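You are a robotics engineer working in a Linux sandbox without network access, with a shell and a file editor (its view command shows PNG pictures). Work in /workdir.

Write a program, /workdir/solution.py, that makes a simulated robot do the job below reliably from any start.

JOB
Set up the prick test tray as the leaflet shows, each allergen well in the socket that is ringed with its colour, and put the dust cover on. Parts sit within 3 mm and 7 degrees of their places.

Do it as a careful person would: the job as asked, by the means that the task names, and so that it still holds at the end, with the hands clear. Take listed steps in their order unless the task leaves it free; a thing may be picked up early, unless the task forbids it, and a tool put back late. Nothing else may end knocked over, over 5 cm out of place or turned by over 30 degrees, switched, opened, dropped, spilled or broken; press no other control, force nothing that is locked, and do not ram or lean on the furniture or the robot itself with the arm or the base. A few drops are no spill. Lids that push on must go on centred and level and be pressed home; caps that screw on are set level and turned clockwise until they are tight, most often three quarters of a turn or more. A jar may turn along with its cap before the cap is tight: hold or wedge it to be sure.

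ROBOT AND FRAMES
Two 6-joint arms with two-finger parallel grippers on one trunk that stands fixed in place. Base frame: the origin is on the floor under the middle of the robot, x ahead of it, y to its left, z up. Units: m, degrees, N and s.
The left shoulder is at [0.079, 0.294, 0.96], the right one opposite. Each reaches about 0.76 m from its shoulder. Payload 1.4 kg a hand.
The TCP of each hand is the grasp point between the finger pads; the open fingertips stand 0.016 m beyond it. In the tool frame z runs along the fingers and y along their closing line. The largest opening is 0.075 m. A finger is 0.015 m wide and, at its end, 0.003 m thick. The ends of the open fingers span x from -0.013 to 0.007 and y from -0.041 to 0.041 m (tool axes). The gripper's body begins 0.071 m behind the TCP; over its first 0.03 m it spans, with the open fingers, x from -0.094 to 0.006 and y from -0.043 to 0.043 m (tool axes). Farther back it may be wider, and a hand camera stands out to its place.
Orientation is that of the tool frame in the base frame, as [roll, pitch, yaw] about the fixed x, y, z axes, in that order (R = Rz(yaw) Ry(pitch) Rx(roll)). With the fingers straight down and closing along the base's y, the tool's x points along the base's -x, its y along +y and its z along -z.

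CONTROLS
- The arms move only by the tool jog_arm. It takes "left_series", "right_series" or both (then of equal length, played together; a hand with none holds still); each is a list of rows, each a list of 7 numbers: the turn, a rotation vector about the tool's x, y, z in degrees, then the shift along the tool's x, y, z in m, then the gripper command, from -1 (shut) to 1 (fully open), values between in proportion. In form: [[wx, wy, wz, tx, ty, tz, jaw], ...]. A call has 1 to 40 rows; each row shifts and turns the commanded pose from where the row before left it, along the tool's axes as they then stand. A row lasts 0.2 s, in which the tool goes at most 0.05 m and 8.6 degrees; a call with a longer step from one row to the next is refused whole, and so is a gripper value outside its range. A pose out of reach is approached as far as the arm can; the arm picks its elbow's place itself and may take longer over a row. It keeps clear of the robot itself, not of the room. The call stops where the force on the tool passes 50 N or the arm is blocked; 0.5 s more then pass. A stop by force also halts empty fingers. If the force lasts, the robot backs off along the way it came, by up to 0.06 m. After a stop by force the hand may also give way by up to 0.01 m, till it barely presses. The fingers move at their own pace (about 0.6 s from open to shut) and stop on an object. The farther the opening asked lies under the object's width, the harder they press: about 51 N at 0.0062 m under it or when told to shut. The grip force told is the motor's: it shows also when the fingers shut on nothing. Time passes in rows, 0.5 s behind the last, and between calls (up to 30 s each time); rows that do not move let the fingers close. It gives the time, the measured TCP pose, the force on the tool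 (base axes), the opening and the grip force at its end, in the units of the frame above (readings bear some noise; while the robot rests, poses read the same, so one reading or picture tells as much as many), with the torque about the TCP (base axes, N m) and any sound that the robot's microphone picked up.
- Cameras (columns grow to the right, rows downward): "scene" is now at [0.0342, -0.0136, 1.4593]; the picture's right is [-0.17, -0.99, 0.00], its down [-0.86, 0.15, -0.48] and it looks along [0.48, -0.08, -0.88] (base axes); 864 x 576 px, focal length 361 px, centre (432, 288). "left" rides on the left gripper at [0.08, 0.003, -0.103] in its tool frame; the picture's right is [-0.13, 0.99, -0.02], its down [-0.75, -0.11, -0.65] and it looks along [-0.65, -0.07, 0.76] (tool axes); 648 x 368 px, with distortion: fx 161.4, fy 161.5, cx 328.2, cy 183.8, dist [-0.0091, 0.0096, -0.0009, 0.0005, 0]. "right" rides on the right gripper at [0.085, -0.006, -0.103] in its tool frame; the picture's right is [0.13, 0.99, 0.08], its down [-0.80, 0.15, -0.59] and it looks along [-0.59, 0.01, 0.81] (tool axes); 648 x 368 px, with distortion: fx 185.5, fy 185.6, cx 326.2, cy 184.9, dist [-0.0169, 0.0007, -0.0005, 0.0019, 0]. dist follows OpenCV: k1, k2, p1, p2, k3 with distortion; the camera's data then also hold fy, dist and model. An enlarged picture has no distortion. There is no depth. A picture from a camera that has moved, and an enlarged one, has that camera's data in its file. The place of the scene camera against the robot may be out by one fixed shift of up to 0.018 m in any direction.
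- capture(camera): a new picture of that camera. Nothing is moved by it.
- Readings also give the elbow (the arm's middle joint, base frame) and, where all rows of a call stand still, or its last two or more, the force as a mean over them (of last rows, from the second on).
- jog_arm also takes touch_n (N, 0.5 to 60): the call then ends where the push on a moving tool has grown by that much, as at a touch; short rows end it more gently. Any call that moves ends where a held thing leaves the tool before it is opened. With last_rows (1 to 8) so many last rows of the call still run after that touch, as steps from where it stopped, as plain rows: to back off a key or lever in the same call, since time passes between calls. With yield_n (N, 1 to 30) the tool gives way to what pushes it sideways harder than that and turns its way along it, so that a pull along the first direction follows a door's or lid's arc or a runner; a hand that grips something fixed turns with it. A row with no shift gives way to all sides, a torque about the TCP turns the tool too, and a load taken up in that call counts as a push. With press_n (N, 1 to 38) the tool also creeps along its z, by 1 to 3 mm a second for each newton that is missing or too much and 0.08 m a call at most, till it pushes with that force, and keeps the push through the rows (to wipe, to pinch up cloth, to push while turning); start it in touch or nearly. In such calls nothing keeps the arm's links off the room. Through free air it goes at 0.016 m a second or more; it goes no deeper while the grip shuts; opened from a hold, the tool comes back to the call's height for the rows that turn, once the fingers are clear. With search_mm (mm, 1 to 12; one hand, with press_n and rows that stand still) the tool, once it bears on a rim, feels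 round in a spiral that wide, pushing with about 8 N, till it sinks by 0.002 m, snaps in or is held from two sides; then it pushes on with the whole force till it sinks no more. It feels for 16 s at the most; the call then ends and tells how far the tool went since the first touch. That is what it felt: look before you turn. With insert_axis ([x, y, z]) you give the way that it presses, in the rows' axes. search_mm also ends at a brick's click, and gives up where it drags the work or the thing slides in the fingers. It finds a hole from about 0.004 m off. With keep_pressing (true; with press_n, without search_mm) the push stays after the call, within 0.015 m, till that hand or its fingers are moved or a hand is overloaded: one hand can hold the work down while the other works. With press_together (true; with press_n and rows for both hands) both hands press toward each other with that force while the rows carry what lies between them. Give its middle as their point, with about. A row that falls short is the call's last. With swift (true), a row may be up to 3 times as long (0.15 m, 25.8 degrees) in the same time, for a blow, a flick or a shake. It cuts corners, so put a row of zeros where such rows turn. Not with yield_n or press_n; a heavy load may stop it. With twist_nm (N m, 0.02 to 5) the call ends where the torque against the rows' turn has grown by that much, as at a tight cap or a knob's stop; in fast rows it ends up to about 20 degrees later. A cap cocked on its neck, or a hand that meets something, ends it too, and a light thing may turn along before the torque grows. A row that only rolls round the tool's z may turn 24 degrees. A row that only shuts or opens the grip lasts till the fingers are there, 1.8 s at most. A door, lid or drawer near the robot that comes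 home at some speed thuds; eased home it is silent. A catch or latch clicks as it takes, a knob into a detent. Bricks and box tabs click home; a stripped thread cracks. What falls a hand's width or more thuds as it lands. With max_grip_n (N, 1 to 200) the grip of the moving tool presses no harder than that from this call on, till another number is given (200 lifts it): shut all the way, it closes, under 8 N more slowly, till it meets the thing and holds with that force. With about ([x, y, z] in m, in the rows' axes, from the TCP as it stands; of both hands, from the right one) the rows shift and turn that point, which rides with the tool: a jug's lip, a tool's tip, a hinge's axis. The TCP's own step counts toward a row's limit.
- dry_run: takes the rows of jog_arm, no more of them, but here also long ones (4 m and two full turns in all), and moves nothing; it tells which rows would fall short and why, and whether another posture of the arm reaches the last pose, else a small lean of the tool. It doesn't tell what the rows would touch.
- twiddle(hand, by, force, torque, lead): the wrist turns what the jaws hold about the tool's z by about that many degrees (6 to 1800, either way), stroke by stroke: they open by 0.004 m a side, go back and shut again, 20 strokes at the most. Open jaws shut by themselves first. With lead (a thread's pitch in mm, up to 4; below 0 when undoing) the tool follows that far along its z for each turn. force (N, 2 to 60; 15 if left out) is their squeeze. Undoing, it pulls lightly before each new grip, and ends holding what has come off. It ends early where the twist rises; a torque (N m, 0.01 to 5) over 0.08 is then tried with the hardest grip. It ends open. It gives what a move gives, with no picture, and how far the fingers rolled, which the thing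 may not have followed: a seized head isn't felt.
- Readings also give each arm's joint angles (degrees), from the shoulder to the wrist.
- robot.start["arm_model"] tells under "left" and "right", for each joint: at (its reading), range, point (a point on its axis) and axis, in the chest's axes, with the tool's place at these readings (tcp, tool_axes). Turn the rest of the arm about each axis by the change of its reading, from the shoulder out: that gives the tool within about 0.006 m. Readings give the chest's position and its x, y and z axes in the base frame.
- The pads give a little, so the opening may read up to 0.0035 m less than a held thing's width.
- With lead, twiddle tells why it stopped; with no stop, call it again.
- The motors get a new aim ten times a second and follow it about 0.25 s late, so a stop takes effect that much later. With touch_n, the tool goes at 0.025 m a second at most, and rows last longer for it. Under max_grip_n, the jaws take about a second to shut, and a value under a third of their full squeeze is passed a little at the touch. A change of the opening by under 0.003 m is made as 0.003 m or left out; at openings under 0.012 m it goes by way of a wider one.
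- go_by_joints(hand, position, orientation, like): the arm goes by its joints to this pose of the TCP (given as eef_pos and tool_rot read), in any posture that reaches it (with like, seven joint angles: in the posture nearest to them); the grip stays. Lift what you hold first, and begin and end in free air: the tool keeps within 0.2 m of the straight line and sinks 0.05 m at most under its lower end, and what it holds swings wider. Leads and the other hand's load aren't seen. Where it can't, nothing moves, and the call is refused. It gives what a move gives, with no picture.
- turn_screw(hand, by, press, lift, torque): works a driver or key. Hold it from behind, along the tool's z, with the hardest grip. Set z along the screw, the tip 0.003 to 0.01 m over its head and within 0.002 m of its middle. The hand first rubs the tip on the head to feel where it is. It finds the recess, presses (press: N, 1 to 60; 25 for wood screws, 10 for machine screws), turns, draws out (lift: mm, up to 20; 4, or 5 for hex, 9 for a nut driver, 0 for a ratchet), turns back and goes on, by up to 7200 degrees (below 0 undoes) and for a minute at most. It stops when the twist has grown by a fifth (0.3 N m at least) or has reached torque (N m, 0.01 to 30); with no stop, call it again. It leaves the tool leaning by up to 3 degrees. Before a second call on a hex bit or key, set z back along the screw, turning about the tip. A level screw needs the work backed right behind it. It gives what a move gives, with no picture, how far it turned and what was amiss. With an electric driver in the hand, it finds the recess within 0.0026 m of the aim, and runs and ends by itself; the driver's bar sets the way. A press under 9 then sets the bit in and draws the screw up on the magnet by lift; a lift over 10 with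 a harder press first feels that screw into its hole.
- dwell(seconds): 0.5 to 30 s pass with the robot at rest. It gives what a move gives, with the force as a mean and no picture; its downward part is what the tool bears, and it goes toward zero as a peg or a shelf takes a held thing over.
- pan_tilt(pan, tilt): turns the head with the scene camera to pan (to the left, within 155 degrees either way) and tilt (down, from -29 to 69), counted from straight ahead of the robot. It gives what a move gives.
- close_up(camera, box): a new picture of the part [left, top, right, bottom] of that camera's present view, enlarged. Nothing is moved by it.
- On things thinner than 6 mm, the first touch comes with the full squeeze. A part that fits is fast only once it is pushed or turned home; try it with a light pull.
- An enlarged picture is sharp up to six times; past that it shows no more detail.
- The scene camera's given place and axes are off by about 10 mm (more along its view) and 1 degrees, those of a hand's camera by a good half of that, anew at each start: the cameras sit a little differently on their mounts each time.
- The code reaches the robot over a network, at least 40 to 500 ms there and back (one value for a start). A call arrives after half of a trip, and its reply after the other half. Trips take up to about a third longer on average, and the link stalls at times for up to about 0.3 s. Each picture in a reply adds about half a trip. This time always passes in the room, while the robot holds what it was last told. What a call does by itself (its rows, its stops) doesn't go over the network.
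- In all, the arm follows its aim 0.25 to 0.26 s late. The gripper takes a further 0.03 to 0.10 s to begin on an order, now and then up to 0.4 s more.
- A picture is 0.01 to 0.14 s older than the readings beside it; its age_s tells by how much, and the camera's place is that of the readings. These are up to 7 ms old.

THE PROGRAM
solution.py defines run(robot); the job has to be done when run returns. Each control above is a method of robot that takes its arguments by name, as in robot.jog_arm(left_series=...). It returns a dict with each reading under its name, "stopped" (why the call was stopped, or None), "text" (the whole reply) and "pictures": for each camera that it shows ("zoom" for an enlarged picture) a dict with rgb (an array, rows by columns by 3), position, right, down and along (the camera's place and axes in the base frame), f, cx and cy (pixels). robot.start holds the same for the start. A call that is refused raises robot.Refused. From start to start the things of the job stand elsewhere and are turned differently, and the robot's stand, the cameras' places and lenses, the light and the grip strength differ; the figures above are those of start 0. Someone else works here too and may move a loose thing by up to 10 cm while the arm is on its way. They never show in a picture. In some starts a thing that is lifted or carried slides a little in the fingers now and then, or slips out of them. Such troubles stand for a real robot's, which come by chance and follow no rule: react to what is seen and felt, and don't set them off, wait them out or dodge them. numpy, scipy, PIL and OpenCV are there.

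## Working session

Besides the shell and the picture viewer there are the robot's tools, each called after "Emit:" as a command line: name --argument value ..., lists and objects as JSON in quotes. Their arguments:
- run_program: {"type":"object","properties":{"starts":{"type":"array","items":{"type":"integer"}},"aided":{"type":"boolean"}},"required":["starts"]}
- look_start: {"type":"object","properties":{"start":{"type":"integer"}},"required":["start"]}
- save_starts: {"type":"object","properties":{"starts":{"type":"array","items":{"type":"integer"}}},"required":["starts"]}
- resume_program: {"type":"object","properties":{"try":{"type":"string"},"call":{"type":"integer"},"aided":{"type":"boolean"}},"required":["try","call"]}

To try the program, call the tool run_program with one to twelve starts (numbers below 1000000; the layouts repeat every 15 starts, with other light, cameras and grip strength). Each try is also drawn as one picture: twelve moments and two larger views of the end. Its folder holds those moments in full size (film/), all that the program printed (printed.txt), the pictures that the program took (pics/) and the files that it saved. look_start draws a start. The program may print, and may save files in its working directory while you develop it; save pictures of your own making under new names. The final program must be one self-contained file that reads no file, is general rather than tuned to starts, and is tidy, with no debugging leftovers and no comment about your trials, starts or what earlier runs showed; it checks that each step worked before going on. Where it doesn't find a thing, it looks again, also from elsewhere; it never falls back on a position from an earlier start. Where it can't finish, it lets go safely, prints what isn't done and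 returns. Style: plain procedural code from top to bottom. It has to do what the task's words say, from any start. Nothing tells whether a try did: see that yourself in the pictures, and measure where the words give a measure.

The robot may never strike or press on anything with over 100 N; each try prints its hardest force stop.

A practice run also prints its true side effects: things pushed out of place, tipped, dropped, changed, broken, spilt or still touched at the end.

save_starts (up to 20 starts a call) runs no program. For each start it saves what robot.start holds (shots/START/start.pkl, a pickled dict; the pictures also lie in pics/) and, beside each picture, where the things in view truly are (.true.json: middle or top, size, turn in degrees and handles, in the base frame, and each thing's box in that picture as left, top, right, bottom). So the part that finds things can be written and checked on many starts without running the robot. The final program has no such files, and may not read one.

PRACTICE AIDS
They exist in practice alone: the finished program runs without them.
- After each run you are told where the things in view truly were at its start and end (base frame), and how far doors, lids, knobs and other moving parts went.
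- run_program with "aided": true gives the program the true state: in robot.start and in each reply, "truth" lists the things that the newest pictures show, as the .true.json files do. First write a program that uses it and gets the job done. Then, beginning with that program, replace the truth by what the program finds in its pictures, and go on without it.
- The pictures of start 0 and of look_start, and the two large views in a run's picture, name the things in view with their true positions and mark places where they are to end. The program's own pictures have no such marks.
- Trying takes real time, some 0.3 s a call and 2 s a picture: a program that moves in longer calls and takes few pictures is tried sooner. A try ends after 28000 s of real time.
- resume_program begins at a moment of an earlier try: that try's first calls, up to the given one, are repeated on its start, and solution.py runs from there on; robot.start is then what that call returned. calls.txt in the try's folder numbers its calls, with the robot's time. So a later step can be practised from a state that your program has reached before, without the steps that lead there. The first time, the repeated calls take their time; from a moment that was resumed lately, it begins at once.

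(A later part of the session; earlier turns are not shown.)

View /workdir/runs/003_start0/film.png

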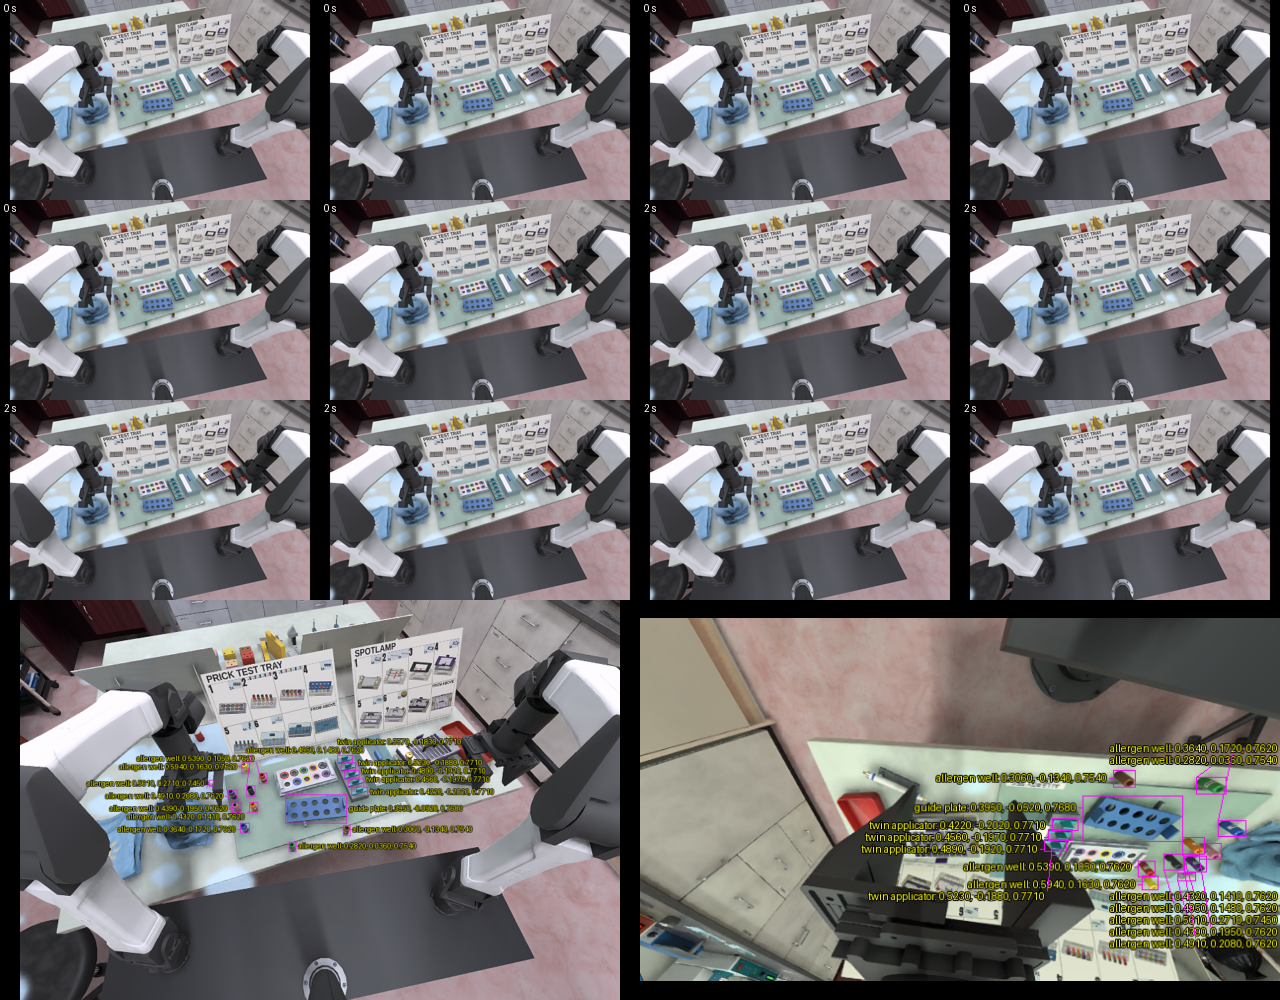

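View /workdir/runs/003_start0/pics/001_zoom.png

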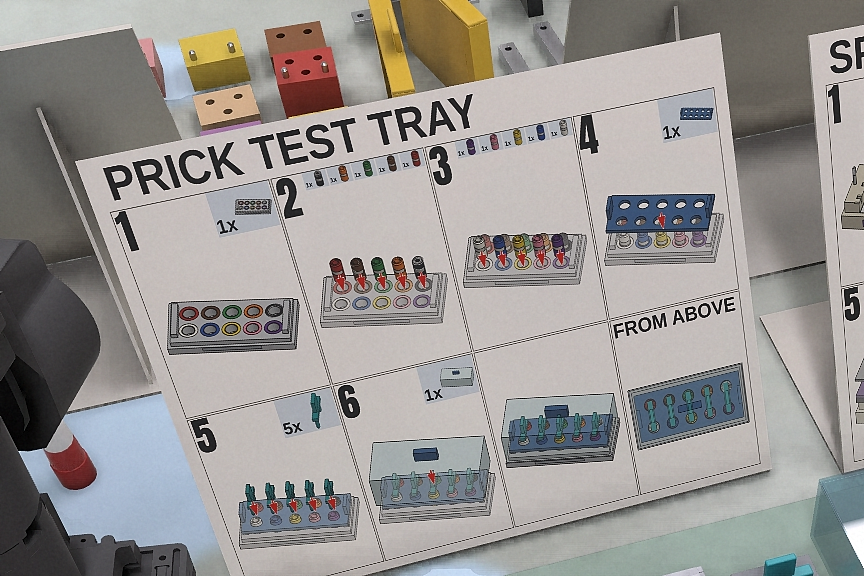

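View /workdir/runs/003_start0/pics/011_zoom.png

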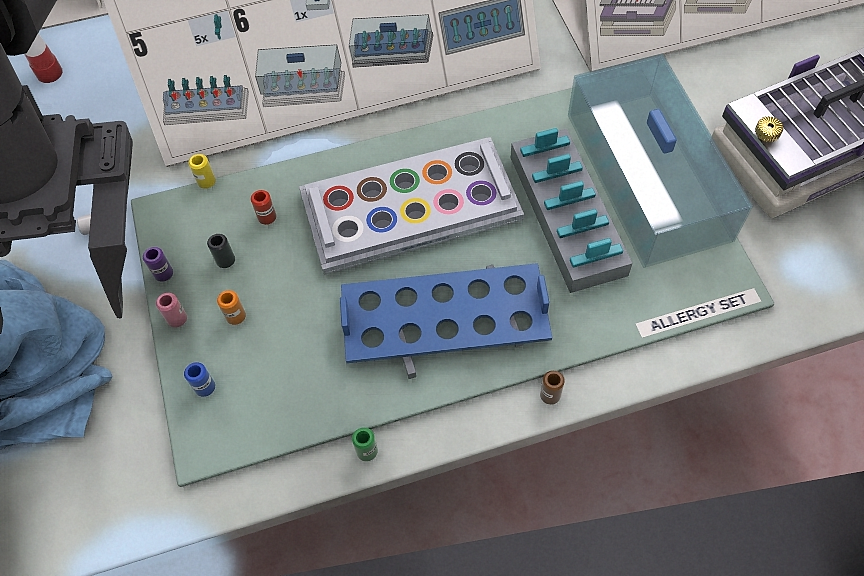

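View /workdir/runs/003_start0/pics/006_zoom.png

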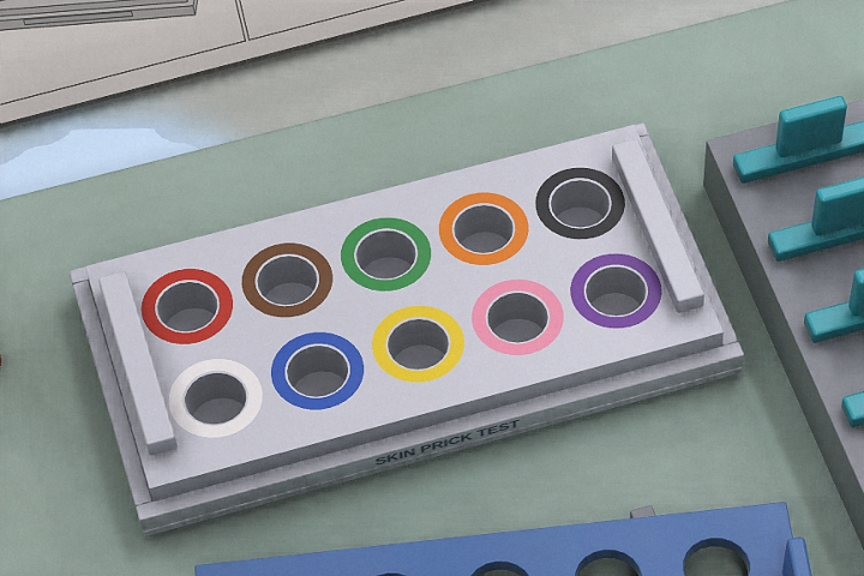

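View /workdir/runs/003_start0/pics/007_zoom.png

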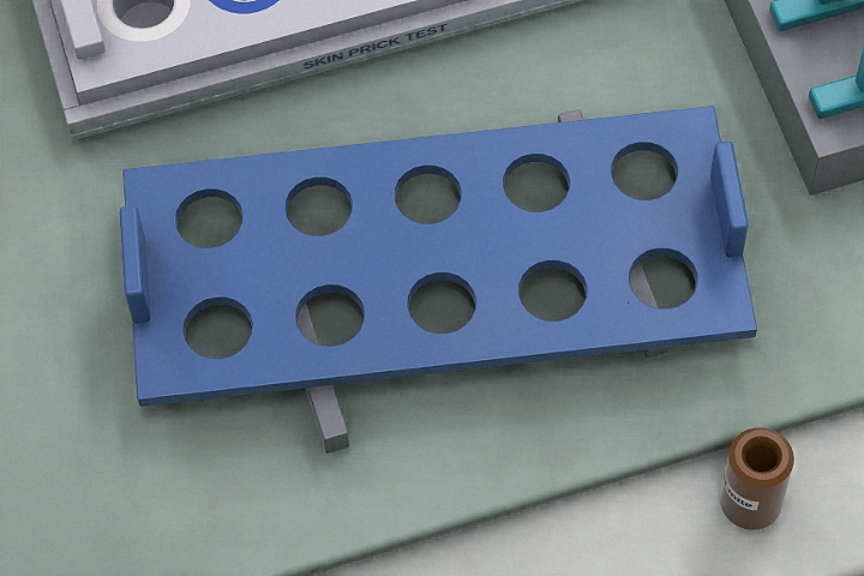

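View /workdir/runs/003_start0/pics/008_zoom.png

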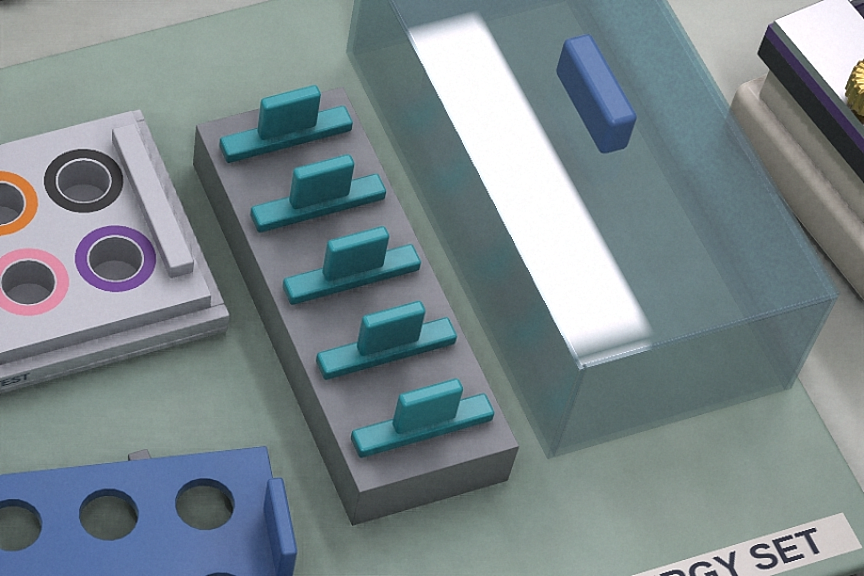

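View /workdir/runs/003_start0/pics/003_zoom.png

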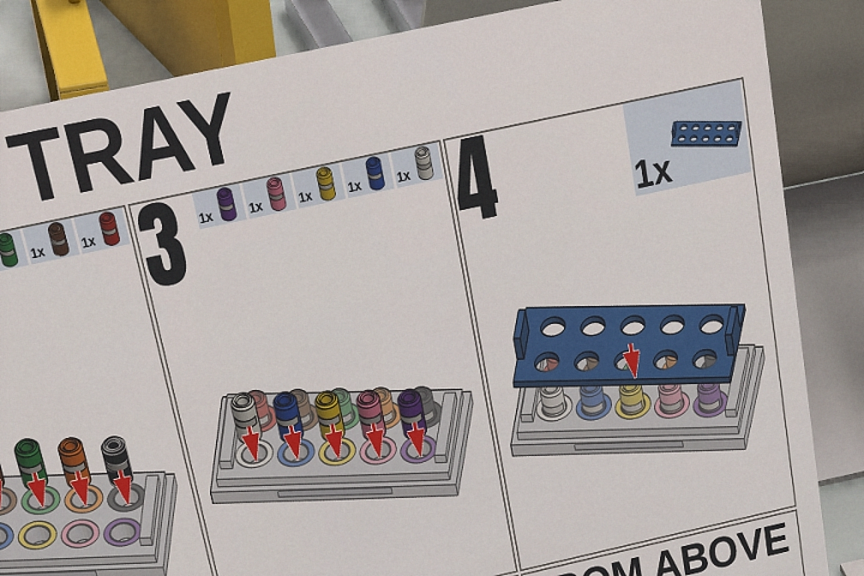

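View /workdir/runs/003_start0/pics/004_zoom.png

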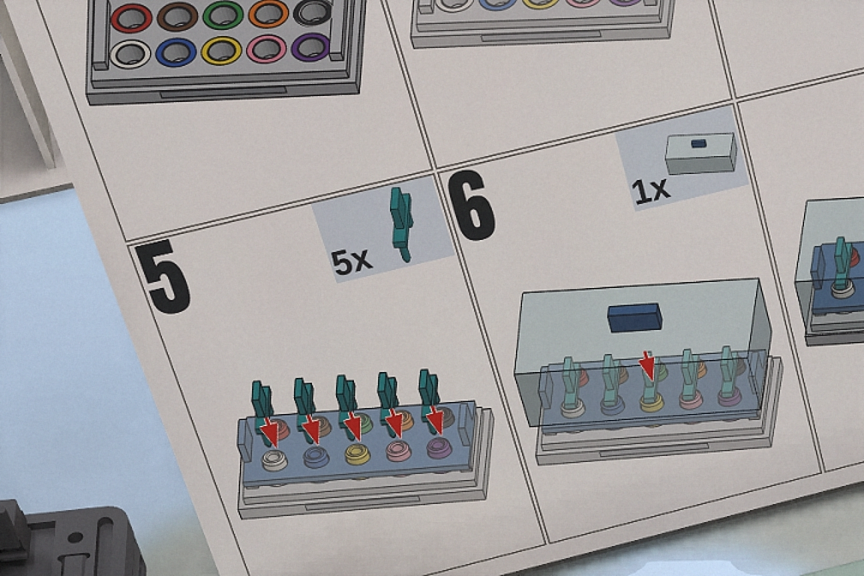

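View /workdir/runs/003_start0/pics/005_zoom.png

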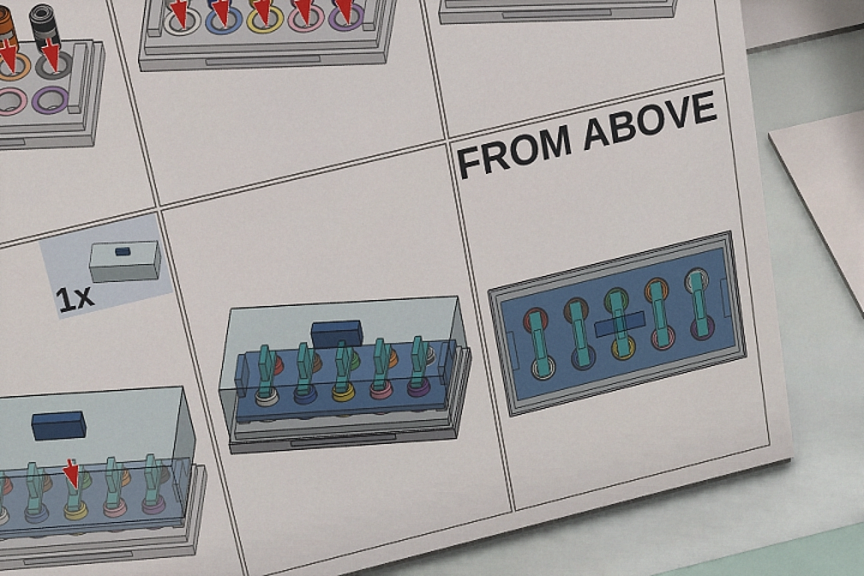

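Emit:
save_starts --starts '[15,16,17,19,20,21,25,26,30,31,35,50]'

```text
shots/15: start.pkl, pics/000_scene.true.json, pics/000_right.true.json, pics/000_left.true.json
shots/16: start.pkl, pics/000_scene.true.json, pics/000_right.true.json, pics/000_left.true.json
shots/17: start.pkl, pics/000_scene.true.json, pics/000_right.true.json, pics/000_left.true.json
shots/19: start.pkl, pics/000_scene.true.json, pics/000_right.true.json, pics/000_left.true.json
shots/20: start.pkl, pics/000_scene.true.json, pics/000_right.true.json, pics/000_left.true.json
shots/21: start.pkl, pics/000_scene.true.json, pics/000_right.true.json, pics/000_left.true.json
shots/25: start.pkl, pics/000_scene.true.json, pics/000_right.true.json, pics/000_left.true.json
shots/26: start.pkl, pics/000_scene.true.json, pics/000_right.true.json, pics/000_left.true.json
shots/30: start.pkl, pics/000_scene.true.json, pics/000_right.true.json, pics/000_left.true.json
shots/31: start.pkl, pics/000_scene.true.json, pics/000_right.true.json, pics/000_left.true.json
shots/35: start.pkl, pics/000_scene.true.json, pics/000_right.true.json, pics/000_left.true.json
shots/50: start.pkl, pics/000_scene.true.json, pics/000_right.true.json, pics/000_left.true.json
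```

```bash
cd /workdir && mkdir -p dev
cat > solution.py <<'E'
import numpy as np, pickle
from scipy.spatial.transform import Rotation as Rot
def run(robot):
    def show(r):
        print({k:v for k,v in r.items() if k not in('text','pictures','truth')}, list(r.get('pictures',{})))
    r=robot.jog_arm(left_series=[[0,0,0,0,0,0,1]]); print(r['text']); show(r)
    for i in range(3):
        r=robot.jog_arm(left_series=[[0,0,0,0,0,0,1]]); print(r['left_eef_pos'],r['left_tool_rot'])
    r=robot.jog_arm(left_series=[[0,0,0,-0.02,0,0,1]]*5); print('fwd .1',r['left_eef_pos'],r['left_tool_rot'],r['left_force'])
    for i in range(3):
        r=robot.jog_arm(left_series=[[0,0,0,0,0,0,1]]); print(r['left_eef_pos'],r['left_tool_rot'],r['left_force'])
    for ax in (3,4,5):
      for sg in (1,-1):
        for i in range(6):
            row=[0,0,0,0,0,0,1]; row[ax]=0.001*sg
            r=robot.jog_arm(left_series=[row]); print(ax,sg,r['clock'],r['left_eef_pos'],r['left_tool_rot'],r['left_force'],r['left_joint angles'])
    r=robot.dry_run(left_series=[[0,0,0,-0.3,0,0,1]]); print(r['text']); show(r)
    r=robot.dwell(seconds=1); show(r)
    r=robot.capture(camera='left'); show(r); print({k:v for k,v in r['pictures']['left'].items() if k!='rgb'})
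    r=robot.close_up(camera='left',box=[0,0,648,368]); show(r); print({k:(v if k!='rgb' else v.shape) for k,v in r['pictures']['zoom'].items()})
    r=robot.close_up(camera='left',box=[200,100,460,260]); show(r); print({k:(v if k!='rgb' else v.shape) for k,v in r['pictures']['zoom'].items()})
    r=robot.pan_tilt(pan=0,tilt=58); show(r)
    r=robot.go_by_joints(hand='left',position=[0.3,0.4,1.0],orientation=[180,0,180]); show(r)
E
```

```text
(no output)
```

Emit:
run_program --starts '[0]' --aided true

```text
start 0: the program ran to its end; ended at 41 s after 51 calls; force stops 0; side effects: none; picture: runs/005_start0/film.png
truly, at the start (base frame, m): allergen well middle [0.539, 0.105, 0.762], turned -69.0 degrees; allergen well middle [0.306, -0.134, 0.754], turned -170.0 degrees; allergen well middle [0.282, 0.036, 0.754], turned -37.0 degrees; allergen well middle [0.432, 0.141, 0.762], turned -104.0 degrees; allergen well middle [0.495, 0.148, 0.762], turned 77.0 degrees; allergen well middle [0.561, 0.271, 0.745], turned -172.0 degrees; allergen well middle [0.364, 0.172, 0.762], turned -63.0 degrees; allergen well middle [0.594, 0.163, 0.762], turned -143.0 degrees; allergen well middle [0.439, 0.195, 0.762], turned 36.0 degrees; allergen well middle [0.491, 0.208, 0.762], turned -84.0 degrees; guide plate middle [0.395, -0.052, 0.768], turned -93.0 degrees; twin applicator middle [0.422, -0.202, 0.771], turned -172.0 degrees; twin applicator middle [0.456, -0.197, 0.771], turned -172.0 degrees; twin applicator middle [0.489, -0.192, 0.771], turned -172.0 degrees; twin applicator middle [0.523, -0.188, 0.771], turned -172.0 degrees; twin applicator middle [0.557, -0.183, 0.771], turned -172.0 degrees
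truly, at the end (base frame, m): allergen well middle [0.539, 0.105, 0.762], turned -69.0 degrees; allergen well middle [0.306, -0.134, 0.754], turned -170.0 degrees; allergen well middle [0.282, 0.036, 0.754], turned -37.0 degrees; allergen well middle [0.432, 0.141, 0.762], turned -104.0 degrees; allergen well middle [0.495, 0.148, 0.762], turned 77.0 degrees; allergen well middle [0.561, 0.271, 0.745], turned -172.0 degrees; allergen well middle [0.364, 0.172, 0.762], turned -63.0 degrees; allergen well middle [0.594, 0.163, 0.762], turned -143.0 degrees; allergen well middle [0.439, 0.195, 0.762], turned 36.0 degrees; allergen well middle [0.491, 0.208, 0.762], turned -84.0 degrees; guide plate middle [0.395, -0.052, 0.768], turned -93.0 degrees; twin applicator middle [0.422, -0.202, 0.771], turned -172.0 degrees; twin applicator middle [0.456, -0.197, 0.771], turned -172.0 degrees; twin applicator middle [0.489, -0.192, 0.771], turned -172.0 degrees; twin applicator middle [0.523, -0.188, 0.771], turned -172.0 degrees; twin applicator middle [0.557, -0.183, 0.771], turned -172.0 degrees
1058,  0.6889]), 'along': array([ 0.6855, -0.071 , -0.7246]), 'f': 161.4, 'cx': 328.2, 'cy': 183.8, 'fy': 161.5, 'dist': array([-0.0091,  0.0096, -0.0009,  0.0005,  0.    ]), 'model': 'radial', 'age_s': 0.03}
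{'stopped': None, '1.02 times; it has an f, cx and cy of its own': ''} ['zoom']
{'position': array([0.3616, 0.2112, 1.0605]), 'right': array([0.1256, 0.9919, 0.0216]), 'down': array([ 0.7171, -0.1058,  0.6889]), 'along': array([ 0.6855, -0.071 , -0.7246]), 'f': 163.9, 'cx': 327.3, 'cy': 185.2, 'age_s': 0.036, 'rgb': (372, 648, 3)}
{'stopped': None, '2.32 times; it has an f, cx and cy of its own': ''} ['zoom']
{'position': array([0.3616, 0.2112, 1.0605]), 'right': array([0.1256, 0.9919, 0.0216]), 'down': array([ 0.7171, -0.1058,  0.6889]), 'along': array([ 0.6855, -0.071 , -0.7246]), 'f': 374.8, 'cx': 320.1, 'cy': 194.4, 'age_s': 0.019, 'rgb': (372, 648, 3)}
{'stopped': None, 'clock': 39.9, 'left_eef_pos': [0.4453, 0.2086, 0.9618], 'left_tool_rot': [-179.8, 2.7, -179.8], 'left_force': [-1.1, 1.1, -0.4], 'left_wrist_torque': [-0.06, -0.09, 0.02], 'left_finger_gap': 0.075, 'left_grip_force': 0.2, 'left_joint angles': [12.2, 36.6, 0.0, 59.9, 80.8, 90.4, 12.3], 'left_elbow': [0.2331, 0.2631, 1.1718], 'right_eef_pos': [0.2693, -0.4494, 0.9856], 'right_tool_rot': [-178.9, -0.3, 179.9], 'right_force': [0.2, 0.0, 0.2], 'right_wrist_torque': [0.03, 0.0, -0.05], 'right_finger_gap': 0.075, 'right_grip_force': 0.1, 'right_joint angles': [-30.0, 4.5, 0.0, 98.7, 76.6, 91.1, -29.9], 'right_elbow': [0.0951, -0.3198, 1.2231], 'chest position': [-0.0, 0.0001, 0.9599], 'chest axes': [[1.0, 0.0, 0.0], [0.0, 1.0, 0.0], [0.0, 0.0, 1.0]], 'head pan, tilt': [0.1, 58.0]} []
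{'stopped': None, 'clock': 41.0, 'left_eef_pos': [0.2987, 0.4027, 1.003], 'left_tool_rot': [179.3, -0.3, -179.8], 'left_force': [0.7, 0.2, 0.7], 'left_wrist_torque': [-0.01, 0.03, 0.01], 'left_finger_gap': 0.075, 'left_grip_force': 0.0, 'left_joint angles': [-19.6, 6.5, 0.0, 92.6, 81.0, 90.7, -19.3], 'left_elbow': [0.1068, 0.3168, 1.2221], 'right_eef_pos': [0.2696, -0.4489, 0.9857], 'right_tool_rot': [-178.9, -0.3, -180.0], 'right_force': [0.4, -0.6, -0.2], 'right_wrist_torque': [0.02, 0.05, -0.04], 'right_finger_gap': 0.075, 'right_grip_force': 0.2, 'right_joint angles': [-29.8, 4.5, 0.0, 98.7, 76.6, 91.1, -29.8], 'right_elbow': [0.0951, -0.3198, 1.2231], 'chest position': [-0.0001, 0.0001, 0.9599], 'chest axes': [[1.0, 0.0001, 0.0], [-0.0001, 1.0, 0.0], [0.0, 0.0, 1.0]], 'head pan, tilt': [0.1, 58.0]} []
```

```bash
cd /workdir && grep -v '^{' runs/005_start0/printed.txt | cut -c1-220 | sed -n '1,3p;18,70p'; grep '^{' runs/005_start0/printed.txt | head -1 | rev | cut -c1-40 | rev; python3 - <<'E'
import json,glob
for s in (0,15,30,5,20,35,50):
    seen={}
    for f in glob.glob(f'/workdir/shots/{s}/pics/*.true.json'):
        for t in json.load(open(f))['things']:
            seen[(t['name'],tuple(t['centre']))]=t
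    print(s,[(t['centre'],t['size'][0],t['yaw'],t['tilt']) for k,t in sorted(seen.items()) if t['name']=='guide plate' or t['tilt']>5])
E
```

```text
clock: 0.8
left_eef_pos: [0.3363, 0.2091, 0.9622]
left_tool_rot: [179.7, 0.3, -179.8]
right_joint angles: [-30.0, 4.5, 0.0, 98.7, 76.6, 91.1, -29.9]
right_elbow: [0.0951, -0.3198, 1.2231]
left joints allow a turn about the tool's z of: [140.0, -100.0]
chest position: [-0.0, 0.0001, 0.9599]
chest axes: [[1.0, 0.0, 0.0], [0.0, 1.0, 0.0], [0.0, 0.0, 1.0]]
head pan, tilt: [-9.7, 61.1]
[0.3363, 0.2091, 0.9622] [179.7, 0.3, -179.8]
[0.3363, 0.2091, 0.9622] [179.7, 0.3, -179.8]
[0.3363, 0.2091, 0.9622] [179.7, 0.3, -179.8]
fwd .1 [0.4437, 0.2069, 0.9622] [-179.8, 2.6, -179.8] [-3.8, 0.4, -2.2]
[0.4437, 0.2067, 0.9624] [-179.8, 2.7, -179.7] [-1.1, 0.9, -0.3]
[0.4437, 0.2067, 0.9624] [-179.8, 2.7, -179.7] [-0.7, -0.3, -1.4]
[0.4437, 0.2067, 0.9624] [-179.8, 2.7, -179.7] [-1.4, 0.5, -1.4]
3 1 8.0 [0.4436, 0.2065, 0.9624] [-179.8, 2.7, -179.8] [-1.4, -0.1, 0.5] [12.5, 36.3, 0.0, 60.2, 80.8, 90.4, 12.7]
3 1 8.8 [0.4435, 0.2065, 0.9626] [-179.8, 2.7, -179.8] [-0.3, 0.0, -0.5] [12.5, 36.3, 0.0, 60.3, 80.9, 90.4, 12.7]
3 1 9.6 [0.4415, 0.207, 0.9608] [-179.9, 2.2, -179.8] [0.4, 0.1, -0.2] [12.5, 36.2, 0.0, 60.7, 80.9, 90.4, 12.7]
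3 1 10.4 [0.4404, 0.2072, 0.9603] [-180.0, 2.0, -179.8] [0.8, -0.5, 0.5] [12.5, 36.2, 0.0, 61.0, 80.9, 90.4, 12.7]
3 1 11.2 [0.4379, 0.2077, 0.9593] [179.9, 1.5, -179.8] [0.4, -1.3, -0.8] [12.5, 35.9, 0.0, 61.8, 80.9, 90.4, 12.7]
3 1 12.2 [0.4362, 0.2085, 0.9591] [179.9, 1.3, -179.7] [-1.2, 0.8, -0.5] [12.4, 35.7, 0.0, 62.2, 80.9, 90.4, 12.7]
3 -1 13.0 [0.437, 0.2077, 0.9598] [179.9, 1.5, -179.8] [-0.7, -0.5, -0.4] [12.5, 35.7, 0.0, 61.9, 80.9, 90.4, 12.7]
3 -1 13.8 [0.4391, 0.2075, 0.9617] [180.0, 2.0, -179.8] [-1.0, 0.2, -0.3] [12.5, 35.8, 0.0, 61.4, 80.9, 90.4, 12.7]
3 -1 14.7 [0.4412, 0.2072, 0.962] [-179.9, 2.3, -179.8] [-2.7, 0.9, -1.2] [12.4, 36.0, 0.0, 60.9, 80.9, 90.4, 12.7]
3 -1 15.5 [0.4412, 0.2071, 0.9621] [-179.9, 2.3, -179.8] [-1.4, 0.1, 0.1] [12.5, 36.0, 0.0, 60.9, 80.9, 90.4, 12.7]
3 -1 16.3 [0.4438, 0.2065, 0.962] [-179.8, 2.6, -179.8] [-3.7, 0.4, -1.2] [12.5, 36.4, 0.0, 60.2, 80.9, 90.4, 12.7]
3 -1 17.1 [0.4438, 0.2065, 0.9622] [-179.8, 2.7, -179.8] [-1.4, 0.6, -1.0] [12.5, 36.3, 0.0, 60.2, 80.8, 90.4, 12.7]
4 1 17.9 [0.4449, 0.2072, 0.9629] [-179.8, 2.9, -179.7] [-0.3, -0.5, -1.1] [12.4, 36.4, 0.0, 59.9, 80.8, 90.4, 12.6]
4 1 18.7 [0.4453, 0.2086, 0.9627] [-179.8, 2.9, -179.7] [-1.4, -0.2, -0.7] [12.2, 36.4, 0.0, 59.9, 80.8, 90.4, 12.4]
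4 1 19.5 [0.4453, 0.2091, 0.9628] [-179.8, 2.9, -179.7] [-0.9, -0.2, -1.0] [12.1, 36.4, 0.0, 59.9, 80.8, 90.4, 12.4]
4 1 20.3 [0.4458, 0.2105, 0.9632] [-179.8, 2.9, -179.7] [-1.3, -0.9, 0.6] [11.9, 36.4, 0.0, 59.9, 80.8, 90.4, 12.2]
4 1 21.1 [0.4458, 0.2112, 0.9632] [-179.8, 2.9, -179.7] [-0.1, 0.1, 0.1] [11.8, 36.4, 0.0, 59.9, 80.8, 90.4, 12.1]
4 1 21.9 [0.4459, 0.2117, 0.9632] [-179.8, 2.9, -179.7] [-0.1, 0.2, 0.3] [11.7, 36.4, 0.0, 59.9, 80.8, 90.4, 12.0]
4 -1 22.8 [0.4458, 0.2115, 0.9632] [-179.8, 2.9, -179.7] [0.6, 0.2, -0.7] [11.8, 36.4, 0.0, 59.9, 80.8, 90.4, 12.0]
4 -1 23.6 [0.4457, 0.211, 0.9632] [-179.8, 2.9, -179.8] [0.9, 0.2, 0.0] [11.8, 36.4, 0.0, 59.9, 80.8, 90.4, 12.1]
4 -1 24.4 [0.4459, 0.2107, 0.9628] [-179.8, 2.9, -179.8] [-0.8, -0.1, 0.2] [11.9, 36.5, 0.0, 59.8, 80.8, 90.4, 12.1]
4 -1 25.2 [0.4461, 0.21, 0.9628] [-179.8, 2.9, -179.8] [-0.4, 0.8, -1.3] [12.0, 36.6, 0.0, 59.7, 80.8, 90.4, 12.1]
4 -1 26.0 [0.446, 0.2095, 0.9629] [-179.8, 2.9, -179.8] [-1.0, -0.4, 0.9] [12.0, 36.5, 0.0, 59.8, 80.8, 90.4, 12.2]
4 -1 26.9 [0.4458, 0.2083, 0.9628] [-179.8, 2.9, -179.8] [-0.7, 1.4, -0.4] [12.2, 36.5, 0.0, 59.7, 80.8, 90.4, 12.4]
5 1 27.7 [0.4451, 0.2086, 0.962] [-179.8, 2.7, -179.8] [-0.5, 0.0, -0.5] [12.2, 36.5, 0.0, 59.9, 80.8, 90.4, 12.4]
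5 1 28.5 [0.4449, 0.2087, 0.9617] [-179.9, 2.7, -179.8] [0.3, 0.4, 0.3] [12.2, 36.5, 0.0, 60.0, 80.8, 90.4, 12.3]
5 1 29.3 [0.4432, 0.2091, 0.9599] [-180.0, 2.2, -179.8] [0.7, 0.9, -0.5] [12.2, 36.5, 0.0, 60.5, 80.8, 90.4, 12.4]
5 1 30.1 [0.4426, 0.2098, 0.9587] [180.0, 1.9, -179.7] [-4.2, 1.2, -1.1] [12.1, 36.6, 0.0, 60.7, 80.8, 90.4, 12.3]
5 1 30.9 [0.4421, 0.2093, 0.9586] [180.0, 1.9, -179.8] [0.9, 0.4, 0.2] [12.2, 36.5, 0.0, 60.8, 80.8, 90.4, 12.3]
5 1 31.7 [0.4418, 0.2094, 0.9581] [180.0, 1.8, -179.8] [0.0, -0.4, -0.3] [12.2, 36.5, 0.0, 60.9, 80.8, 90.4, 12.3]
5 -1 32.5 [0.4418, 0.2094, 0.9582] [180.0, 1.8, -179.8] [0.9, 0.1, -0.7] [12.2, 36.5, 0.0, 60.9, 80.8, 90.4, 12.3]
5 -1 33.3 [0.4418, 0.2094, 0.9582] [180.0, 1.8, -179.8] [0.2, 0.2, -0.5] [12.2, 36.5, 0.0, 60.9, 80.8, 90.4, 12.3]
5 -1 34.1 [0.4424, 0.2093, 0.9587] [180.0, 1.9, -179.8] [-2.7, -0.1, -1.2] [12.1, 36.6, 0.0, 60.7, 80.8, 90.4, 12.3]
5 -1 34.9 [0.4434, 0.209, 0.9598] [180.0, 2.2, -179.8] [-2.7, 1.1, -1.6] [12.2, 36.6, 0.0, 60.4, 80.8, 90.4, 12.4]
5 -1 35.7 [0.4441, 0.2088, 0.9611] [-179.9, 2.4, -179.8] [-1.2, -0.6, -0.2] [12.2, 36.5, 0.0, 60.2, 80.8, 90.4, 12.3]
5 -1 36.5 [0.4446, 0.2087, 0.9616] [-179.9, 2.6, -179.8] [-1.7, 0.4, -1.4] [12.2, 36.6, 0.0, 60.1, 80.8, 90.4, 12.3]
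left hand would fall short: row 1 (row 1: joint 4 at its end (1 is at the shoulder); short by 0.277 m and 0.0 degrees; no clear posture reaches the last pose from here)
0 [([0.561, 0.271, 0.745], 0.019, -172.0, 90), ([0.395, -0.052, 0.768], 0.187, -93.0, 0)]
15 [([0.573, 0.273, 0.745], 0.019, -174.0, 91), ([0.395, -0.052, 0.768], 0.187, -93.0, 0)]
30 [([0.573, 0.269, 0.745], 0.019, -175.0, 91), ([0.395, -0.052, 0.768], 0.187, -93.0, 0)]
5 [([0.561, 0.221, 0.758], 0.018, -90.0, 90), ([0.576, -0.02, 0.758], 0.018, 97.0, 90), ([0.337, -0.051, 0.78], 0.183, 96.0, 0)]
20 [([0.557, 0.221, 0.758], 0.018, -87.0, 91), ([0.574, -0.018, 0.758], 0.018, 95.0, 91), ([0.337, -0.051, 0.78], 0.183, 96.0, 0)]
35 [([0.559, 0.234, 0.758], 0.018, 105.0, 91), ([0.573, -0.019, 0.758], 0.018, 95.0, 90), ([0.337, -0.051, 0.78], 0.183, 96.0, 0)]
50 [([0.554, 0.222, 0.758], 0.018, -93.0, 90), ([0.573, -0.018, 0.758], 0.018, 96.0, 91), ([0.337, -0.051, 0.78], 0.183, 96.0, 0)]bash: rev: command not found
bash: rev: command not found
```

```bash
cd /workdir && cat > solution.py <<'E'
import numpy as np
def run(robot):
    robot.go_by_joints(hand='left',position=[0.27,0.42,1.0],orientation=[180,0,180])
    robot.go_by_joints(hand='right',position=[0.27,-0.42,1.0],orientation=[180,0,180])
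    robot.pan_tilt(pan=0,tilt=60)
    robot.capture(camera='scene')
    robot.close_up(camera='scene',box=[216,144,648,432])
    for x in (226,422):
        for y in (160,276):
            robot.close_up(camera='scene',box=[x,y,x+216,y+144])
E
```

```text
(no output)
```

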